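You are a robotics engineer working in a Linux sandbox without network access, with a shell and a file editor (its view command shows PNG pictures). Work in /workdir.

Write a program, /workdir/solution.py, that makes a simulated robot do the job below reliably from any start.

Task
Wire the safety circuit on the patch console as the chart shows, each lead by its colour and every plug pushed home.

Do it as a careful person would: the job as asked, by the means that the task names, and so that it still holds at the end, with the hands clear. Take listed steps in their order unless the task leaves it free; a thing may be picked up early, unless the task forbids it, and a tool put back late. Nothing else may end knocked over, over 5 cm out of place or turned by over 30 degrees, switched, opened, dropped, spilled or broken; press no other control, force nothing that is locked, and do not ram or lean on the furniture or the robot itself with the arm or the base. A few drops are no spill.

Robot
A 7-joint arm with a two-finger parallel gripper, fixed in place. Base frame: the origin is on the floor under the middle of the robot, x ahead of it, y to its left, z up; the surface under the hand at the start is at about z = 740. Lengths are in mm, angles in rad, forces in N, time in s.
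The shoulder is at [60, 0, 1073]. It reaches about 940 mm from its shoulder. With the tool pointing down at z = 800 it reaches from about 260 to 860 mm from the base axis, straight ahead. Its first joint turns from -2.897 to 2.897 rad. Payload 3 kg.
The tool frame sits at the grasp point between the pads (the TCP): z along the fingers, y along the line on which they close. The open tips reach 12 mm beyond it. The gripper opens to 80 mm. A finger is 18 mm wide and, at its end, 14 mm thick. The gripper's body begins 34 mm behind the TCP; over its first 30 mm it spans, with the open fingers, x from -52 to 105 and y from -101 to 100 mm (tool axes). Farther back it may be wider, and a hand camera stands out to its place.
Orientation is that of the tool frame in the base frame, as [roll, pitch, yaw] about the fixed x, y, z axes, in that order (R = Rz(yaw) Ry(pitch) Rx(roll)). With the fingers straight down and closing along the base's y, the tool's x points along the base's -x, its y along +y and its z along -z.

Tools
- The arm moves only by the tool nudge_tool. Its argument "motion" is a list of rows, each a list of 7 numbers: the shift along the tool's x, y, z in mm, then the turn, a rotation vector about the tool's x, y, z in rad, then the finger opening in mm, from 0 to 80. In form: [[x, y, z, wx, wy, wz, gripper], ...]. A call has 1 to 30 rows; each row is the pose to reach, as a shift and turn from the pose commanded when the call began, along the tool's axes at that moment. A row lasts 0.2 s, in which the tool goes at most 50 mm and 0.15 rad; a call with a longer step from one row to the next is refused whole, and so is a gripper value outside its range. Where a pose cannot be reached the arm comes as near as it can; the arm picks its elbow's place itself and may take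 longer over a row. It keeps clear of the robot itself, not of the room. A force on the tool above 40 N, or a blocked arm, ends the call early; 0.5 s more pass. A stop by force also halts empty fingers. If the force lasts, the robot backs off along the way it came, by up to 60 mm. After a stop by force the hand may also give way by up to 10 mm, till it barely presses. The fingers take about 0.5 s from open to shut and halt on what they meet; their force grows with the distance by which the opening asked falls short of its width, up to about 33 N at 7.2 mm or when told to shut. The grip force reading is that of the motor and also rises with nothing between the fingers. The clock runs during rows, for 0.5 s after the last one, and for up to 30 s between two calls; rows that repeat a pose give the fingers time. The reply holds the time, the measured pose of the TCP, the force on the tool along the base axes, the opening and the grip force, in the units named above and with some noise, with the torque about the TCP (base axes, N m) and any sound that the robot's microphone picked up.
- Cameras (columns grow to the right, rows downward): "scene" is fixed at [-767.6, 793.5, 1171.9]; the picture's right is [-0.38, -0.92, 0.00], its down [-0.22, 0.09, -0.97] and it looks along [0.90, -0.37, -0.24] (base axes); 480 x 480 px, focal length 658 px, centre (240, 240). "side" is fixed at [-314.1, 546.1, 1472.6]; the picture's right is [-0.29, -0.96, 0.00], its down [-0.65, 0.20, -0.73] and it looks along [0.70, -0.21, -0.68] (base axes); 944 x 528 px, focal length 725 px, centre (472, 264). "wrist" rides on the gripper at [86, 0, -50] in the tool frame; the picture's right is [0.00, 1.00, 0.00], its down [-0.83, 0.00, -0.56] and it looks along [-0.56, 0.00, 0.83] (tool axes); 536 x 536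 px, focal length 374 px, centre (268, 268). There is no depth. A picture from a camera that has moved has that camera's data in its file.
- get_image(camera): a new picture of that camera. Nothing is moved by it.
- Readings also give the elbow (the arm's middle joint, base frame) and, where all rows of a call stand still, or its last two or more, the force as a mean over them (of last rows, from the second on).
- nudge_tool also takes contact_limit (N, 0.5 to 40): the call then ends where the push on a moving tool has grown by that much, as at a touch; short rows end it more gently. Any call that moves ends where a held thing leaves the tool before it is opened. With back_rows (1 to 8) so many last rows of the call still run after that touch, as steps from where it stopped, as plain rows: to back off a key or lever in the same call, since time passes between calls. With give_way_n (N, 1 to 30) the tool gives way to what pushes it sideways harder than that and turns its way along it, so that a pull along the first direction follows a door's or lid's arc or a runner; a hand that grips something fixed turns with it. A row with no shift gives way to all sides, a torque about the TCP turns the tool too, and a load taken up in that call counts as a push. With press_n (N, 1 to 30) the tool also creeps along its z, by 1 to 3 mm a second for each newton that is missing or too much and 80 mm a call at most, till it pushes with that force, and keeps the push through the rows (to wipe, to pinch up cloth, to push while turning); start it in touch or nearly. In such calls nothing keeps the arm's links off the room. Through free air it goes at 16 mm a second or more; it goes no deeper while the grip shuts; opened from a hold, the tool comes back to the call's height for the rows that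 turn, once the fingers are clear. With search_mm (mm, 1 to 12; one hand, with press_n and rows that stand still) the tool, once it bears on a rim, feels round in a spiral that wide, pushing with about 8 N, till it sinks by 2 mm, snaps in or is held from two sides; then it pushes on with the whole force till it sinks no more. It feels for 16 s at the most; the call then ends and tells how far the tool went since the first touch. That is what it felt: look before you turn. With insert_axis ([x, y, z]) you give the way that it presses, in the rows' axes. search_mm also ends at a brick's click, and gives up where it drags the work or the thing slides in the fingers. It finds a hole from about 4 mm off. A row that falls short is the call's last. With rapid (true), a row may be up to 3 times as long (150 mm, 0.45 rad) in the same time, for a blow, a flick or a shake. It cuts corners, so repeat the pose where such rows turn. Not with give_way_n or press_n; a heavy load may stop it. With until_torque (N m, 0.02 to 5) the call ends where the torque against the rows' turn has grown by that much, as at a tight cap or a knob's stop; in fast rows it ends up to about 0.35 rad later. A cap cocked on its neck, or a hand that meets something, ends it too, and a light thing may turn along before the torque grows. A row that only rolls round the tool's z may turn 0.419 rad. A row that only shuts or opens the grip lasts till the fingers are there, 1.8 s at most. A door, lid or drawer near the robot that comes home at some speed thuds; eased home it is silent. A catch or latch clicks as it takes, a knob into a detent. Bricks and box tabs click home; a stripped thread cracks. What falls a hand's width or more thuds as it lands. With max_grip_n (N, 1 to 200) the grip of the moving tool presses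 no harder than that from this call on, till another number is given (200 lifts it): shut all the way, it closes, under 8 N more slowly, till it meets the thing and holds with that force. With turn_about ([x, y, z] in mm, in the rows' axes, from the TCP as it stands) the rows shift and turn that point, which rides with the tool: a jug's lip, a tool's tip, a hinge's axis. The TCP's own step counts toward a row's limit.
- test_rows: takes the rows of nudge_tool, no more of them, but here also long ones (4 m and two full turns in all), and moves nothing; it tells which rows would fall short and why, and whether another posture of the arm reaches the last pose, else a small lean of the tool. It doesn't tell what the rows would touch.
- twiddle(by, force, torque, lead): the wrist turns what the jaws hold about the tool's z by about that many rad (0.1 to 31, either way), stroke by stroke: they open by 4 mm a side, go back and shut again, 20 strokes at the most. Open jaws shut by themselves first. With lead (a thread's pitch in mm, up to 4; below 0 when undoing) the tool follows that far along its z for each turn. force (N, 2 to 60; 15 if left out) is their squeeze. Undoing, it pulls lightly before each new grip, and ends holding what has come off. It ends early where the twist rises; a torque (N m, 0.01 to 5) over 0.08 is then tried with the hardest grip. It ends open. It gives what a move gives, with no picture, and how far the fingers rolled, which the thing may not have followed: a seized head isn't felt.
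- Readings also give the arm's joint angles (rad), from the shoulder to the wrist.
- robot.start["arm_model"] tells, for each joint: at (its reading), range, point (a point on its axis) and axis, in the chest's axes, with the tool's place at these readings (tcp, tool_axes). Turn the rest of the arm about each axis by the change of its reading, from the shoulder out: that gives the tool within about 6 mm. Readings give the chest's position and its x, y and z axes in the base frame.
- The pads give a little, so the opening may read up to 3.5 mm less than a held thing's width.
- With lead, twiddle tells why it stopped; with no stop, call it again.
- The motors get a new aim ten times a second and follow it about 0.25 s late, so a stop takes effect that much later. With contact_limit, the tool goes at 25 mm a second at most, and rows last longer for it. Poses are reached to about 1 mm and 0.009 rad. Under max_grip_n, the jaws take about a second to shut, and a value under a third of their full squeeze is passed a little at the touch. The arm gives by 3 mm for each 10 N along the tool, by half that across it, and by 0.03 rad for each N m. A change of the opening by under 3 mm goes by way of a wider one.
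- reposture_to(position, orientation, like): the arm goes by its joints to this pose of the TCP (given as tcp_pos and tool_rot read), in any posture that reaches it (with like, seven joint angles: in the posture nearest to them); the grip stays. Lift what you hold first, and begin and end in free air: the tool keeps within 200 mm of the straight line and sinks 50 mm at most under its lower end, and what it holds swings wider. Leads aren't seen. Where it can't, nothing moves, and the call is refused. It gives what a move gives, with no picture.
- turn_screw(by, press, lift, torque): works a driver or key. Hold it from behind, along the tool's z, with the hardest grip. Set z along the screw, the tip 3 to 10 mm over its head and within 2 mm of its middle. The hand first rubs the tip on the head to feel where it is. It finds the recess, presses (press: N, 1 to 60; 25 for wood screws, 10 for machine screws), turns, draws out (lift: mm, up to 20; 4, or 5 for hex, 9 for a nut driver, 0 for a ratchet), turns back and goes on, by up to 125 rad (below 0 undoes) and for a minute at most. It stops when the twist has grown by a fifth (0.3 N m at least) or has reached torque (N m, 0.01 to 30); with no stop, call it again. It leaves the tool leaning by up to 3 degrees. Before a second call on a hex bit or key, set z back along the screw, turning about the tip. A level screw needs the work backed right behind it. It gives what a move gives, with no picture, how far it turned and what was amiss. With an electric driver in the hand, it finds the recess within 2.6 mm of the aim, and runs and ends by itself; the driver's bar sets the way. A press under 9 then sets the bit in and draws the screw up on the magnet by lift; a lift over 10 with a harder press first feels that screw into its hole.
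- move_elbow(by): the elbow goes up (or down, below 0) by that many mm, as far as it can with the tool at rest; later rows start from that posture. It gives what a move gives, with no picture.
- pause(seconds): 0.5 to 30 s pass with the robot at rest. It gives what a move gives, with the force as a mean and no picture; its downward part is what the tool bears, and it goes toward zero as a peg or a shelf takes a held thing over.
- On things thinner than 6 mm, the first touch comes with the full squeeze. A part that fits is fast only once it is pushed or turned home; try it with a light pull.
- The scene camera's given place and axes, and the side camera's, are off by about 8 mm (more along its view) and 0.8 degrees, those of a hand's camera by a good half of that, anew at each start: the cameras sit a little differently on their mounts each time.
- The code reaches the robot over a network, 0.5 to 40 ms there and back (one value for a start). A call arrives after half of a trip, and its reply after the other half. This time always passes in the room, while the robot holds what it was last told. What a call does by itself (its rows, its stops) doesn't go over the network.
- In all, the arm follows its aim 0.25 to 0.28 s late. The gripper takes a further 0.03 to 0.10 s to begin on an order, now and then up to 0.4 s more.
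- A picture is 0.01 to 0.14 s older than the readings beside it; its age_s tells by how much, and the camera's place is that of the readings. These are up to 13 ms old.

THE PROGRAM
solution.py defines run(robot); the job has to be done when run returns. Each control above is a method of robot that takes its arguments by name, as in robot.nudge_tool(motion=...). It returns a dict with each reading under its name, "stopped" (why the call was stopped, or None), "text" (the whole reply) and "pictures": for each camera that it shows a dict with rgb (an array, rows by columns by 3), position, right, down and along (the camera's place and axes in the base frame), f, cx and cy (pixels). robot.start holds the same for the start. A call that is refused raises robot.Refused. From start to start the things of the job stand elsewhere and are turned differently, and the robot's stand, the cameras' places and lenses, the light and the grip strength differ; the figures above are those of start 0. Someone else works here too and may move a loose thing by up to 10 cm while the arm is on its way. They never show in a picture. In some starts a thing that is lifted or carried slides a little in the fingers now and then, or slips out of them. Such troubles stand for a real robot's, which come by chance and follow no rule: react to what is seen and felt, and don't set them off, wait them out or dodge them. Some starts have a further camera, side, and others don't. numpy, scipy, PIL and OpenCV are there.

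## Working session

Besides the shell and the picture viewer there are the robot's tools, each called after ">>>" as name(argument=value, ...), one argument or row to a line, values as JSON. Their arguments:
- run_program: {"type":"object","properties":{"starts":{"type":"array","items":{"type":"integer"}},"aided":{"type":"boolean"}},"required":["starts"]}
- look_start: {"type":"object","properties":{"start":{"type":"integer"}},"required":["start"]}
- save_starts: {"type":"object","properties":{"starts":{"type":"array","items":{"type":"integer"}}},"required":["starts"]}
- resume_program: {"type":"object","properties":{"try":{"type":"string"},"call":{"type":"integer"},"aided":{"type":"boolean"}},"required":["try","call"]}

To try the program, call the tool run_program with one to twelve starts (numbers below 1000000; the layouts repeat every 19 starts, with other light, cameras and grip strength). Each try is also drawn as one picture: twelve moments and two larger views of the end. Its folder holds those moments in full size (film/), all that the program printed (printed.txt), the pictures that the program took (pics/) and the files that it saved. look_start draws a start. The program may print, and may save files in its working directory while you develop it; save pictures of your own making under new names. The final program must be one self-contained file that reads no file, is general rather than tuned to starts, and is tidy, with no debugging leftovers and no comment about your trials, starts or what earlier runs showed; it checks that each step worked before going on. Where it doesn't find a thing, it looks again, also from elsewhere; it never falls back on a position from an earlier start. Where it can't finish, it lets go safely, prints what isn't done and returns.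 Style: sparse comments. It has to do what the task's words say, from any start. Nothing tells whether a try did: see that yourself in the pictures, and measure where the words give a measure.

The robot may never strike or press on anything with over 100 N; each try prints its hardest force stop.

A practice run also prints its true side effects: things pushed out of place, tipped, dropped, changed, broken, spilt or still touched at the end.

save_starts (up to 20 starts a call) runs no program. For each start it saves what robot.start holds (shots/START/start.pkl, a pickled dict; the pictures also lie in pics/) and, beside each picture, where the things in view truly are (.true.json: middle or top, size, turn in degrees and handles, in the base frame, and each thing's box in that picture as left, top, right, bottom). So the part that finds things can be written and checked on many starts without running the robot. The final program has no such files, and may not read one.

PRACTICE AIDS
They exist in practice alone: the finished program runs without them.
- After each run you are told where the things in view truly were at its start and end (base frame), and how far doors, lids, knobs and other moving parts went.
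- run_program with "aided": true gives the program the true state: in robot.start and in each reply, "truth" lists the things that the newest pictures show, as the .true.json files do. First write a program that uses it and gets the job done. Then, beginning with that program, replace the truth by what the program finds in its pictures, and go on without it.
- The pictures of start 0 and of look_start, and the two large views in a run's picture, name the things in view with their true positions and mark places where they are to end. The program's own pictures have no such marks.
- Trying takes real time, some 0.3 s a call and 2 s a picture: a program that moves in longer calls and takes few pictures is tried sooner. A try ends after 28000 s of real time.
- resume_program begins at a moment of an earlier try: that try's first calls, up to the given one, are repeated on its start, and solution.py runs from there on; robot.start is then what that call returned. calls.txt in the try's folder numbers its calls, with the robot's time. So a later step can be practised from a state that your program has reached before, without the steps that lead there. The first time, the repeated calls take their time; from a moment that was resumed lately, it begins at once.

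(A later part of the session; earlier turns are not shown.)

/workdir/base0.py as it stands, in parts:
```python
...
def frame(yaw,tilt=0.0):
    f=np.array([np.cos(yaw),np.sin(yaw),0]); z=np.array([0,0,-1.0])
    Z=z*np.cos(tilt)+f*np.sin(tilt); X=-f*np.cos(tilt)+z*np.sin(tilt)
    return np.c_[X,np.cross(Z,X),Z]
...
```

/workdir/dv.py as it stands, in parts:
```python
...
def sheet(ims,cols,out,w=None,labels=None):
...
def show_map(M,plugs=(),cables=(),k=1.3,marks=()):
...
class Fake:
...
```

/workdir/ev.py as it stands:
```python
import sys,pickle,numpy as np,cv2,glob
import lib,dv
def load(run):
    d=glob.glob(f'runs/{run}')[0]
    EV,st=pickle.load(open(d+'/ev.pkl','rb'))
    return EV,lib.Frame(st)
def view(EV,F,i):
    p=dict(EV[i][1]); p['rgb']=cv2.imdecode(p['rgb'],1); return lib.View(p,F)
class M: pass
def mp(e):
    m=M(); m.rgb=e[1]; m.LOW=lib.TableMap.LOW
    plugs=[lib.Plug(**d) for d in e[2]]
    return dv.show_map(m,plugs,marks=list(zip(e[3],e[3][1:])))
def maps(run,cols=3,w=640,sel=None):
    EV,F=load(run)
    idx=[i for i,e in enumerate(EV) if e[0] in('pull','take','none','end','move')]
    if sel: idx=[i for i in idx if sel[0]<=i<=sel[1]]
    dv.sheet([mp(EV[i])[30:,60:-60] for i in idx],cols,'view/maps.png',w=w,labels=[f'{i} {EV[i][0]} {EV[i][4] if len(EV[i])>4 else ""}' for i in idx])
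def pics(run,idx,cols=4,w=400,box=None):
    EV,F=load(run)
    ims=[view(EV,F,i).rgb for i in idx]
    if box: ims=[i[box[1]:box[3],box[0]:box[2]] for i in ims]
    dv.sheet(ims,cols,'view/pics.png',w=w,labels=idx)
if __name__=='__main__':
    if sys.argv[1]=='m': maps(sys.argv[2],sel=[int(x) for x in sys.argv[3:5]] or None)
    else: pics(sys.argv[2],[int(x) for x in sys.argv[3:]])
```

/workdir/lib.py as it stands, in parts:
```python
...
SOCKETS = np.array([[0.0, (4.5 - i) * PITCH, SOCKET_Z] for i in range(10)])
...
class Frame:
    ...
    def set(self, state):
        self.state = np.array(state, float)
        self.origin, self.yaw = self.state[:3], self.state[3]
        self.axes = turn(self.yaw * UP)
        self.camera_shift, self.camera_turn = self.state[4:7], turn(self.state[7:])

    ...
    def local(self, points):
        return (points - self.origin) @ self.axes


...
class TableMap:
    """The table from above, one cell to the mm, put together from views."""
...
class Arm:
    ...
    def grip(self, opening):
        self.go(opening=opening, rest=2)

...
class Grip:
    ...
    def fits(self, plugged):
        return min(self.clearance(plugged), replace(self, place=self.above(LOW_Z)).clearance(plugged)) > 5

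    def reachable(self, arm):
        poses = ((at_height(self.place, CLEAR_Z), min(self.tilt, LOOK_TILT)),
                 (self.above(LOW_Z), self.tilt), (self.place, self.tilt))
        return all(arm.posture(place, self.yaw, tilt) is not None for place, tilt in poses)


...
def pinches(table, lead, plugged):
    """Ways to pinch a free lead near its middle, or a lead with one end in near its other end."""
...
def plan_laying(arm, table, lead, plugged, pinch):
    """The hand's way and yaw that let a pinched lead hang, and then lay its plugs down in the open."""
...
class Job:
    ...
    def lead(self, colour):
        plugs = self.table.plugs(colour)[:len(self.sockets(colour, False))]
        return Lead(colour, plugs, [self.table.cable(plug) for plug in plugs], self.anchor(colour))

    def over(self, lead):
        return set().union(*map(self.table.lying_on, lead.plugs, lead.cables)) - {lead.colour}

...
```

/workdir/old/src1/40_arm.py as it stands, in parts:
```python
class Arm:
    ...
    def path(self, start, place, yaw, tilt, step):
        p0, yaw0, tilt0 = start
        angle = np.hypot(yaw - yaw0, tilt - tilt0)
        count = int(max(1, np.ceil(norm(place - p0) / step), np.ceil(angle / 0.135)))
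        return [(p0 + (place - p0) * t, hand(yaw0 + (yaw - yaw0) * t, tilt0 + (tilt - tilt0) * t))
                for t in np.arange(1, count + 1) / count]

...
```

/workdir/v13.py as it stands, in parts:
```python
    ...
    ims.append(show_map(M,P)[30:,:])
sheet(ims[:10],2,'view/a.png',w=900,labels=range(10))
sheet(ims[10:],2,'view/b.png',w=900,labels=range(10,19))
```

```bash
cd /workdir; grep -v "^  " runs/011_start4/log.txt | cut -c1-200 | head -12; python ev.py m 011_start9
```

```text
order [('black', np.float64(46.0), set()), ('red', np.float64(204.0), set()), ('green', np.float64(256.0), set()), ('blue', np.float64(353.0), {'yellow'}), ('yellow', np.float64(355.0), {'blue'})]
ready black []
ready red [(0, [-138.0, -94.0], 0.99), (0, [-104.0, -117.0], 0.98)]
NOTE 8 take red
NOTE 10 refined [-0.21 -0.19  0.  ] 0.4 0.79
grip Grip(place=array([-108.64, -125.06,   16.  ]), yaw=np.float64(0.9919366309034361), tilt=np.float64(0.4363323129985824), opening=np.float64(24.0), cost=np.float64(0.0))
NOTE 16 pushed [-26.02   0.01   8.81] heard: snap
order [('red', np.float64(-833.0), set()), ('black', np.float64(69.0), set()), ('green', np.float64(257.0), set()), ('blue', np.float64(352.0), {'yellow'}), ('yellow', np.float64(355.0), {'blue'})]
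ready red [(0, [-139.0, -91.0], 0.98)]
NOTE 20 take red
NOTE 22 refined [-0.52  0.38  0.  ] 1.6 0.82
grip Grip(place=array([-146.13,  -96.85,   16.  ]), yaw=np.float64(0.723045630426312), tilt=np.float64(0.4363323129985824), opening=np.float64(24.0), cost=np.float64(0.0))
```

View /workdir/view/maps.png

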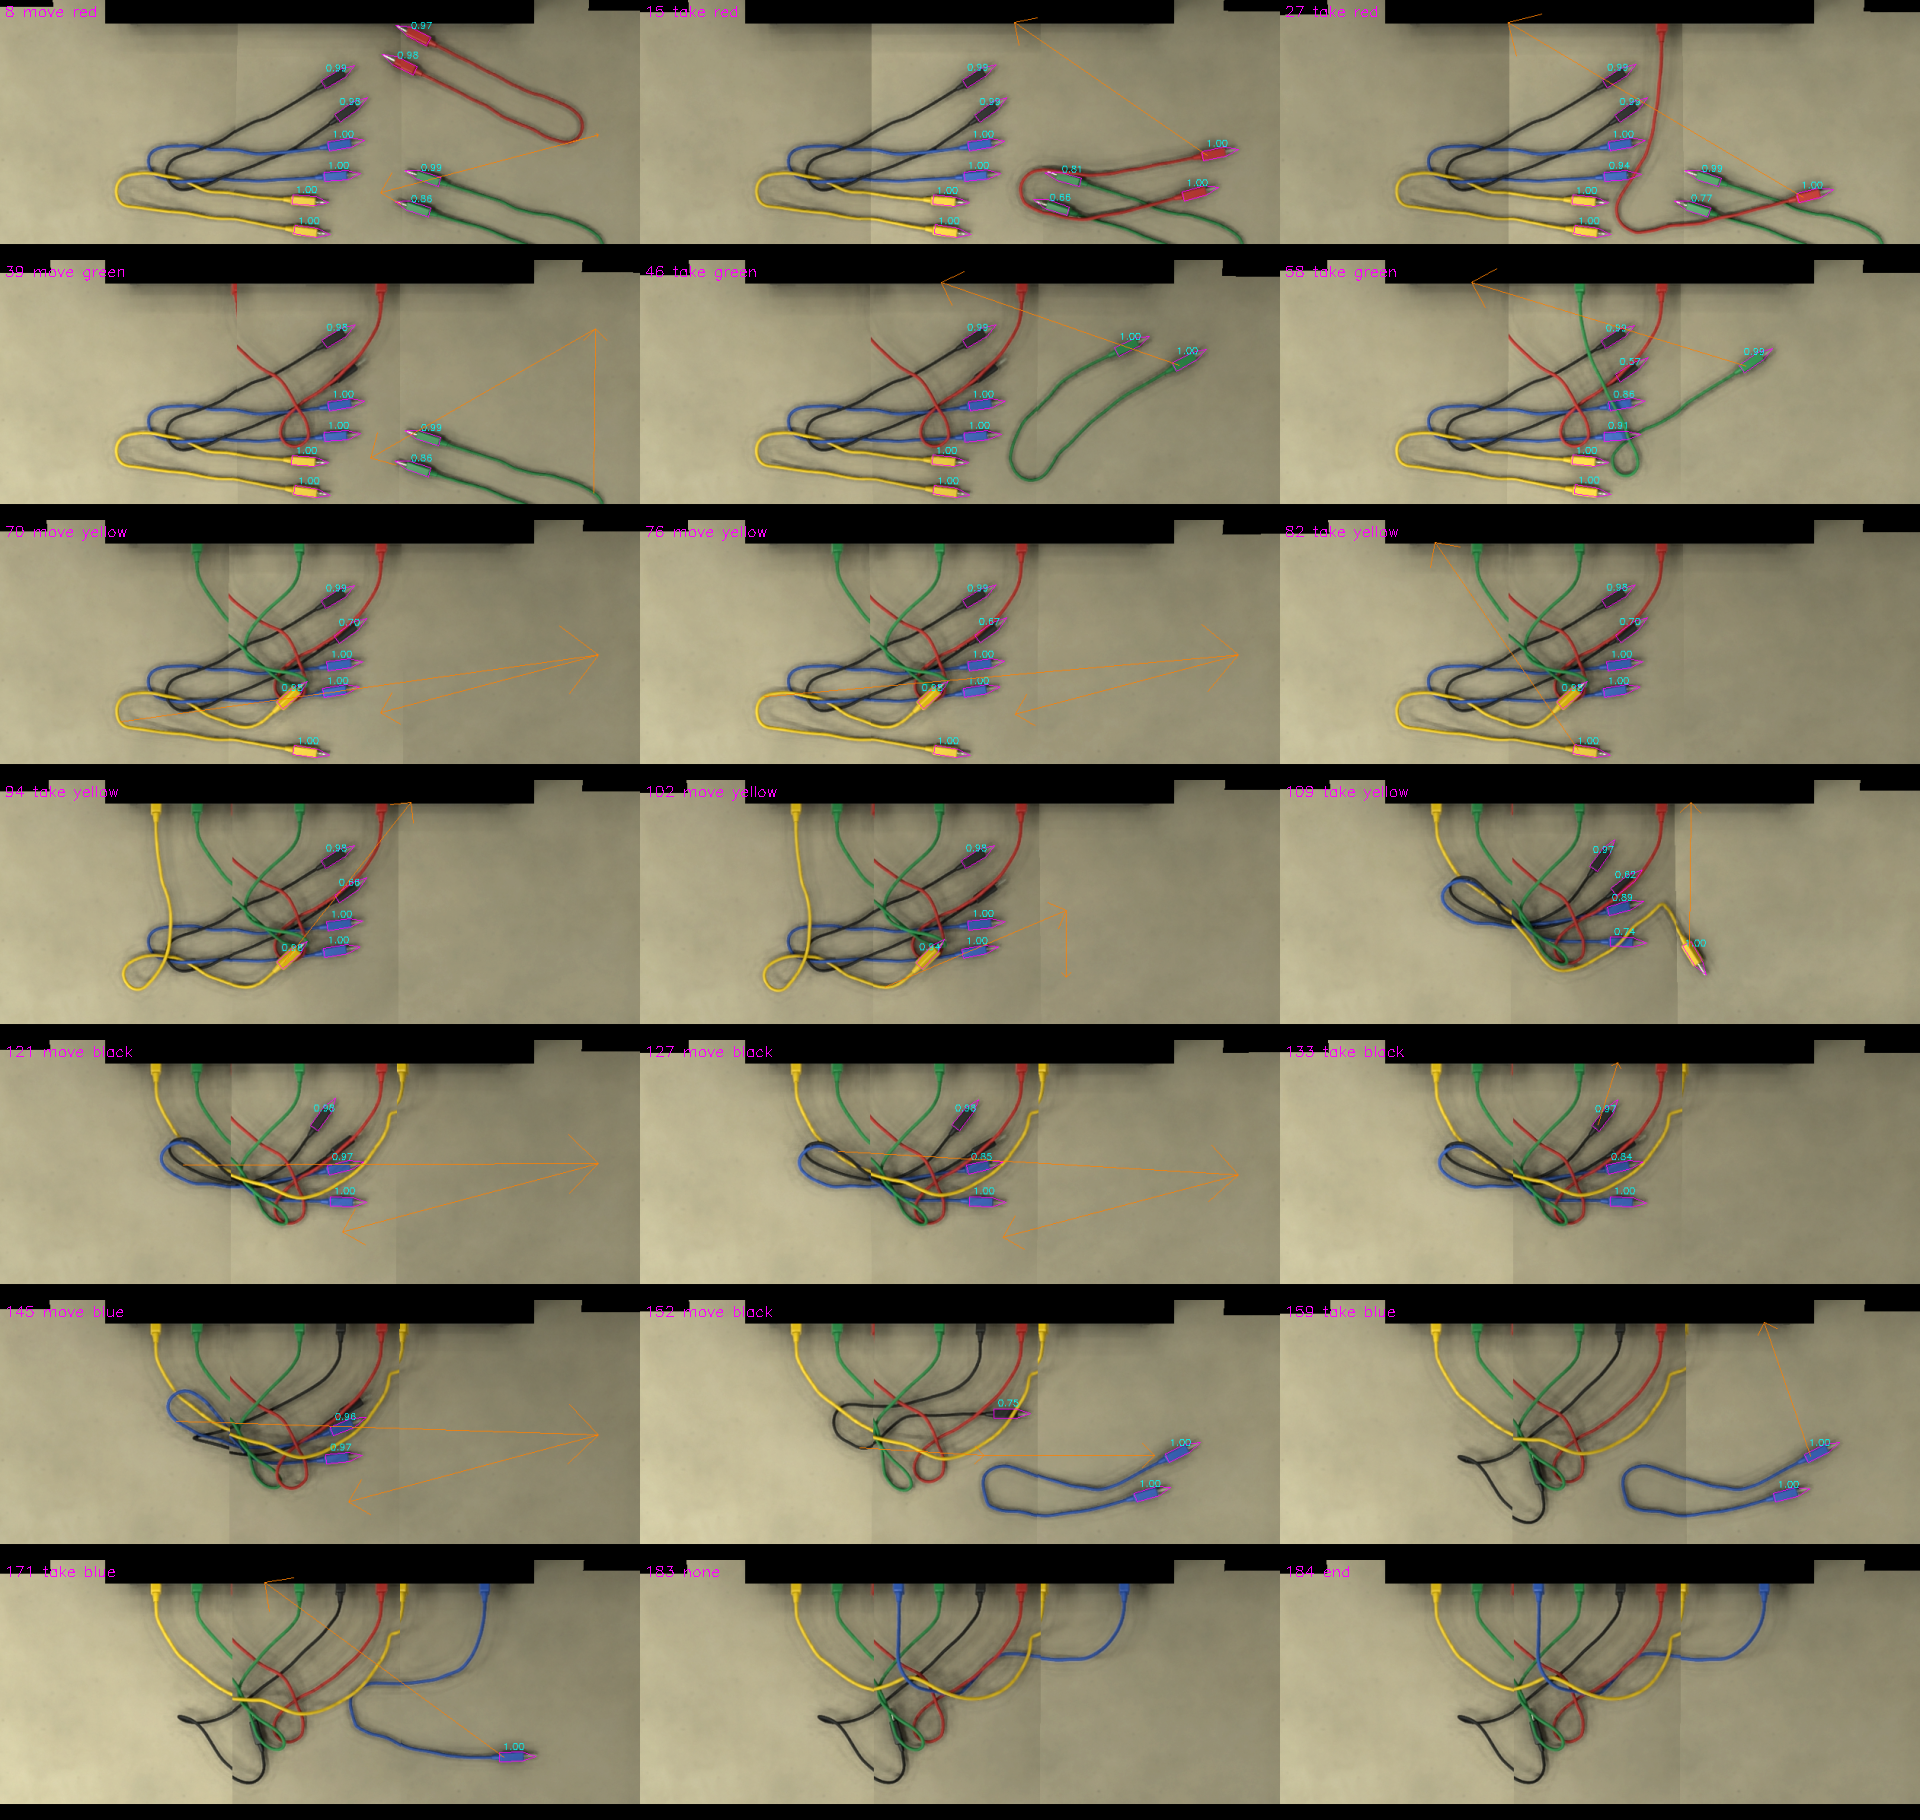

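```bash
cd /workdir; grep -n -B3 -A3 "force on the tool\|above 40\|40 N" runs/011_start0/log.txt | cut -c1-260 | head -20; grep -n -B4 "way down" runs/011_start4/log.txt | cut -c1-260; grep -h "refined" runs/011_*/log.txt | awk -F'[][]' '{split($2,a," "); printf "%.1f ", sqrt(a[1]^2+a[2]^2)}'; echo; grep -c "search" runs/011_*/log.txt; grep -c "hooked" runs/011_*/log.txt; python ev.py m 011_start11
```

```text
72-  . go t=121.0 [-48.2 -72.8  52.6] y=-0 t=24.8 e=[-0.2 -0.8  0.4] 0.2 F=[0.  0.4 0.6] w=10.9 q=[ 0.14  0.62  0.76  2.49  0.94 -0.47 -1.06] 
73-  . go t=121.9 [-48.2 -72.8  52.6] y=-0 t=24.8 e=[-0.2 -0.8  0.4] 0.2 F=[-0.1  0.1  0.2] w=10.9 q=[ 0.14  0.62  0.76  2.49  0.94 -0.47 -1.06] 
74-  pic 23
75:  . go t=123.7 [-43.2 -73.   51.8] y=0 t=24.4 e=[-8.  -0.2 -0.8] 0.4 F=[-1.8  0.1 -1.3] w=10.9 q=[ 0.17  0.61  0.73  2.47  0.96 -0.45 -1.07] ["stopped in row 6: the force on the tool changed by as much as was asked; the commanded pose now lies on the row's 
76-NOTE 24 search
77-  . go t=128.3 [-32.3 -72.   50.2] y=0 t=23.9 e=[10.8  1.  -1.6] 0.7 F=[-6.3  0.8 -0.6] w=10.9 q=[ 0.23  0.6   0.67  2.42  1.01 -0.39 -1.1 ] ['the tool went since the first touch: [6.8, 8.2, -1.6]', 'stopped in row 4: it sank and bears again, or is held fro
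78:  . go t=130.5 [-26.6 -71.6  50.6] y=-0 t=23.8 e=[-10.6   0.3   0.4] 0.4 F=[-2.5 -1.5  1.4] w=10.9 q=[ 0.28  0.59  0.63  2.4   1.04 -0.38 -1.12] ['heard: snap', "stopped in row 8: the force on the tool changed by as much as was asked; the commanded pose now
79-NOTE 25 pushed [-26.6    0.36   8.64] heard: snap
80-  . go t=132.2 [-26.7 -71.7  50.6] y=-0 t=23.8 e=[-0.1 -0.1  0. ] 0.1 F=[ 0.3 -0.1 -0.1] w=24.0 q=[ 0.28  0.59  0.63  2.4   1.04 -0.38 -1.11] 
81-  . go t=133.4 [-48.2 -72.3  74.8] y=0 t=24.0 e=[ 0.4 -0.6 -0.8] 0.5 F=[-0.  -0.1  0. ] w=24.0 q=[ 0.22  0.49  0.69  2.5   1.04 -0.35 -1.09] 
--
110-  pic 35
111-  . go t=174.5 [-47.6 120.3  52. ] y=-0 t=25.2 e=[ 0.4  0.3 -0.2] 0.6 F=[ 0.3  0.1 -0.1] w=11.1 q=[ 1.27  0.54  0.08  2.38  1.08 -0.31 -0.56] 
112-  pic 36
113:  . go t=176.4 [-42.1 121.7  51.6] y=-0 t=25.5 e=[-7.5  1.4 -0.4] 0.4 F=[-1.8 -1.5  0.9] w=11.1 q=[ 1.23  0.55  0.12  2.37  1.04 -0.32 -0.55] ["stopped in row 7: the force on the tool changed by as much as was asked; the commanded pose now lies on the row'
114-NOTE 37 search
115-  . go t=181.0 [-32.2 120.4  54.1] y=-0 t=24.5 e=[ 9.9 -1.3  2.5] 1.0 F=[-7.8 -1.2  1.4] w=11.1 q=[ 1.35  0.55 -0.02  2.33  1.12 -0.23 -0.6 ] ['the tool went since the first touch: [7.3, 5.9, 1.6]', 'stopped in row 4: it sank and bears again, or is held fr
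116:  . go t=182.6 [-32.  120.6  53.9] y=-0 t=24.5 e=[-16.    0.1  -0.2] 0.2 F=[-2.  -1.8 -0.9] w=11.1 q=[ 1.35  0.55 -0.02  2.32  1.12 -0.23 -0.6 ] ["stopped in row 5: the force on the tool changed by as much as was asked; the commanded pose now lies on the r
117-NOTE 38 pushed [-32.04   0.56  11.94] 
118-  . go t=184.0 [-31.5 119.7  53.9] y=-0 t=24.5 e=[ 0.6 -0.8  0. ] 0.2 F=[-0.4 -0.2 -0.2] w=20.5 q=[ 1.35  0.55 -0.02  2.32  1.12 -0.23 -0.6 ] 
327-  pic 102
328-NOTE 103 refined [ 1.06 -0.19  0.  ] 1.5 0.96
329-grip Grip(place=array([-251.37,  133.28,   16.  ]), yaw=np.float64(-1.745829213872154), tilt=np.float64(0.4363323129985824), opening=np.float64(24.0), cost=np.float64(0.0))
330-  . go t=575.5 [-249.3  144.8   97.3] y=-101 t=15.1 e=[-1.7 -9.6 35.3] 9.9 F=[-0.9  0.6  0. ] w=23.6 q=[-0.55 -0.71  2.05  2.25  0.64  0.87  2.02] ["out of reach, approached as far as the arm can: row 2 (row 2: the arm would meet the robot's body; short by
331:NOTE 104 trouble the way down is blocked
0.4 2.3 0.8 0.9 1.3 1.6 2.1 0.5 1.5 1.0 2.6 2.7 1.2 0.6 2.6 0.4 1.7 3.2 3.7 2.4 1.0 0.5 0.5 3.2 1.5 1.9 1.4 1.7 1.5 1.2 2.8 3.1 2.5 3.1 1.2 2.0 1.2 1.5 0.6 1.5 0.3 0.6 2.8 2.3 3.3 2.2 1.1 2.3 1.1 3.0 2.5 3.0 0.7 1.1 7.5 0.2 1.3 2.0 1.1 
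runs/011_start0/log.txt:2
runs/011_start1/log.txt:1
runs/011_start11/log.txt:1
runs/011_start13/log.txt:1
runs/011_start4/log.txt:0
runs/011_start9/log.txt:0
runs/011_start0/log.txt:0
runs/011_start1/log.txt:0
runs/011_start11/log.txt:0
runs/011_start13/log.txt:0
runs/011_start4/log.txt:0
runs/011_start9/log.txt:0
```

View /workdir/view/maps.png

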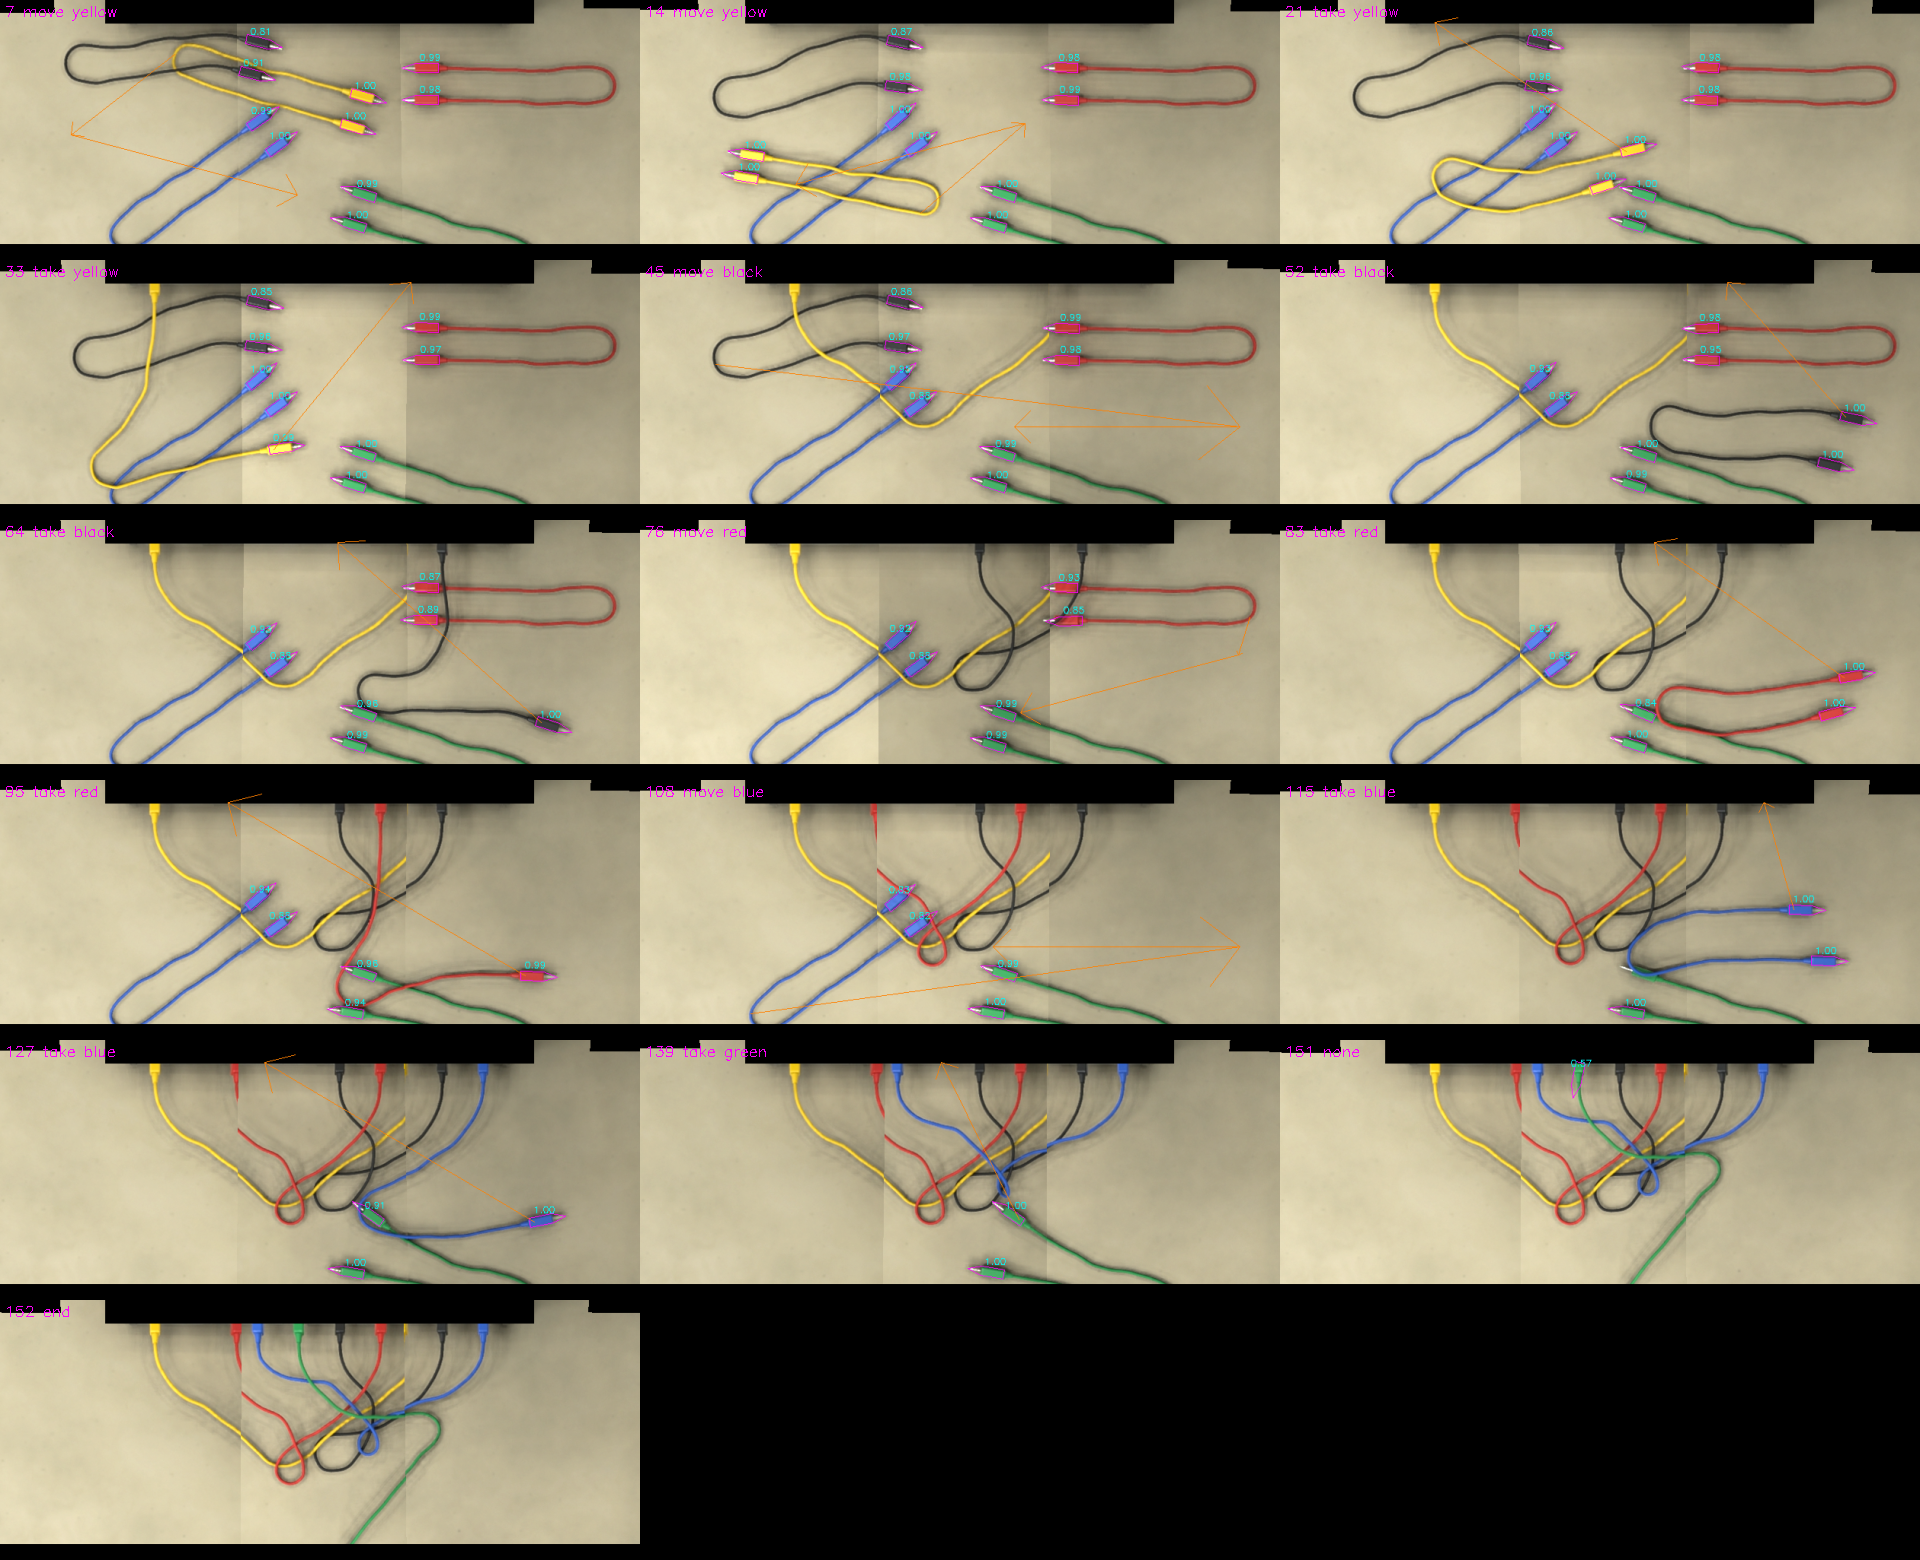

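```bash
cd /workdir; cat > rp.py <<'E'
import ev,dv,lib,numpy as np,re,pickle,glob,os
from lib import *
np.set_printoptions(precision=1,suppress=True,linewidth=200)
CHART=['yellow','green','red','blue','green','black','red','yellow','black','blue']
def job(run,at):
    EV,F=ev.load(run); s=int(run.split('start')[1].split('_')[0])
    J=Job(dv.Fake(s if os.path.exists(f'shots/{s}') else s%19)); J.frame.set(F.state); J.chart=CHART
    pics=[i for i in range(at) if EV[i][0]=='pic'][-3:]
    J.views=[ev.view(EV,J.frame,i) for i in pics]
    J.table=TableMap(J.views)
    cur=None
    for e in EV[:at]:
        if e[0]=='take': cur=int(np.argmin(abs(SOCKETS[:,1]-e[3][1][1])))
        if e[0]=='pushed' and 'snap' in e[1]: J.plugged.add(cur)
    return J
E
cat > v15.py <<'E'
from rp import *
for run,at,c in (('011_start4',8,'black'),('011_start11',7,'black'),('011_start11',139,'green')):
    J=job(run,at); l=J.lead(c); print(run,'base',J.frame.local(np.zeros(3)),[len(x) for x in l.cables],J.over(l))
    P=sorted(pinches(J.table,l,J.plugged),key=lambda p:p.grip.cost)
    ok=[(k,p) for k,p in enumerate(P) if p.grip.fits(J.plugged) and p.grip.reachable(J.arm)]
    print(len(P),len(ok))
    for k,p in ok[:4]: print(k,p.grip.place,round(np.degrees(p.grip.yaw)),round(np.degrees(p.grip.tilt)),round(p.grip.cost),p.length,plan_laying(J.arm,J.table,l,J.plugged,p) is not None)
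E
python v15.py; grep -v "^  " runs/011_start11/log.txt | cut -c1-250 | head -4; grep -n "stopped" runs/011_start0/log.txt | grep -v "as much as was asked\|sank" | cut -c1-400; grep -i -n "40\b" runs/011_start0/calls.txt | grep -i force | head -3
```

```text
011_start4 base [-682.4 -104.7 -739.9] [2, 1] set()
0 0
011_start11 base [-580.7 -105.8 -739.8] [126, 126] set()
431 417
0 [-62.7 331.   14.1] 24 8 0 252.0 True
1 [-55.1 333.2  14.1] 4 8 0 244.0 True
2 [-47.2 332.2  14.1] -15 8 2 236.0 True
3 [-62.7 331.   14.1] 9 8 3 252.0 True
011_start11 base [-580.7 -105.8 -739.8] [50, 16] set()
120 0
order [('yellow', np.float64(112.0), set()), ('black', np.float64(112.0), set()), ('red', np.float64(143.0), set()), ('blue', np.float64(221.0), set()), ('green', np.float64(259.0), set())]
ready yellow [(8, [-137.0, -43.0], 1.0)]
laying 10 [Plug(colour='yellow', place=array([-188.98,  287.76,    6.  ]), yaw=np.float64(1.3089969389957472), score=1.0), Plug(colour='yellow', place=array([-138.27,  245.19,    6.  ]), yaw=np.float64(1.3089969389957472), score=1.0)] -14.99999999999
pinch Pinch(grip=Grip(place=array([-41.87, 189.54,  15.68]), yaw=np.float64(-0.1297191537407052), tilt=np.float64(0.4363323129985824), opening=np.float64(20.498844161358463), cost=np.float64(43.59697640148068)), length=236.0, ahead=np.True_)
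385:  . go t=660.5 [-225.6 -127.4   62.9] y=125 t=24.8 e=[  0.2   0.2 -15.1] 0.1 F=[ 0.   0.7 -0.8] w=0.0 q=[ 0.91  0.18 -0.43  2.69  0.52  0.72 -2.96] ['stopped in row 1: the held thing left the tool; the commanded pose is now the measured one']
473:  . go t=828.3 [-220.4  205.3   15.1] y=88 t=24.8 e=[-0.1 -0.8 -0.9] 0.2 F=[0.7 0.1 0.1] w=24.0 q=[ 1.11  0.43  0.37  2.5   1.81  0.19 -2.69] ['stopped in row 7: the force on the tool passed its limit at 40 N (the readings are from after the stop); the commanded pose is now the measured one']
```

```bash
cd /workdir; cat > v16.py <<'E'
from rp import *
ims=[]
for run,at in (('011_start4',8),('011_start9',183),('011_start13',8)):
    J=job(run,at); T=J.table
    ims+=[dv.show_map(T)[30:],np.repeat((T.scores['black']*255).astype(np.uint8)[::-1,::-1,None],3,2)[30:]]
    print(T.tint)
J=job('011_start4',8); T=J.table
for y in (150,200): 
    r=(T.rgb[int(-40-T.LOW[0]):int(-5-T.LOW[0]):2,int(y-T.LOW[1])]/T.tint); k=r.sum(1).argmin(); print(np.round(r[k-1:k+2]*100))
dv.sheet(ims,2,'view/a.png',w=900)
E
python v16.py
```

```text
[115. 105.  84.]
[115. 110.  88.]
[121. 111.  88.]
[[68. 69. 69.]
 [28. 28. 26.]
 [50. 50. 50.]]
[[61. 62. 63.]
 [30. 30. 29.]
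 [57. 57. 58.]]
```

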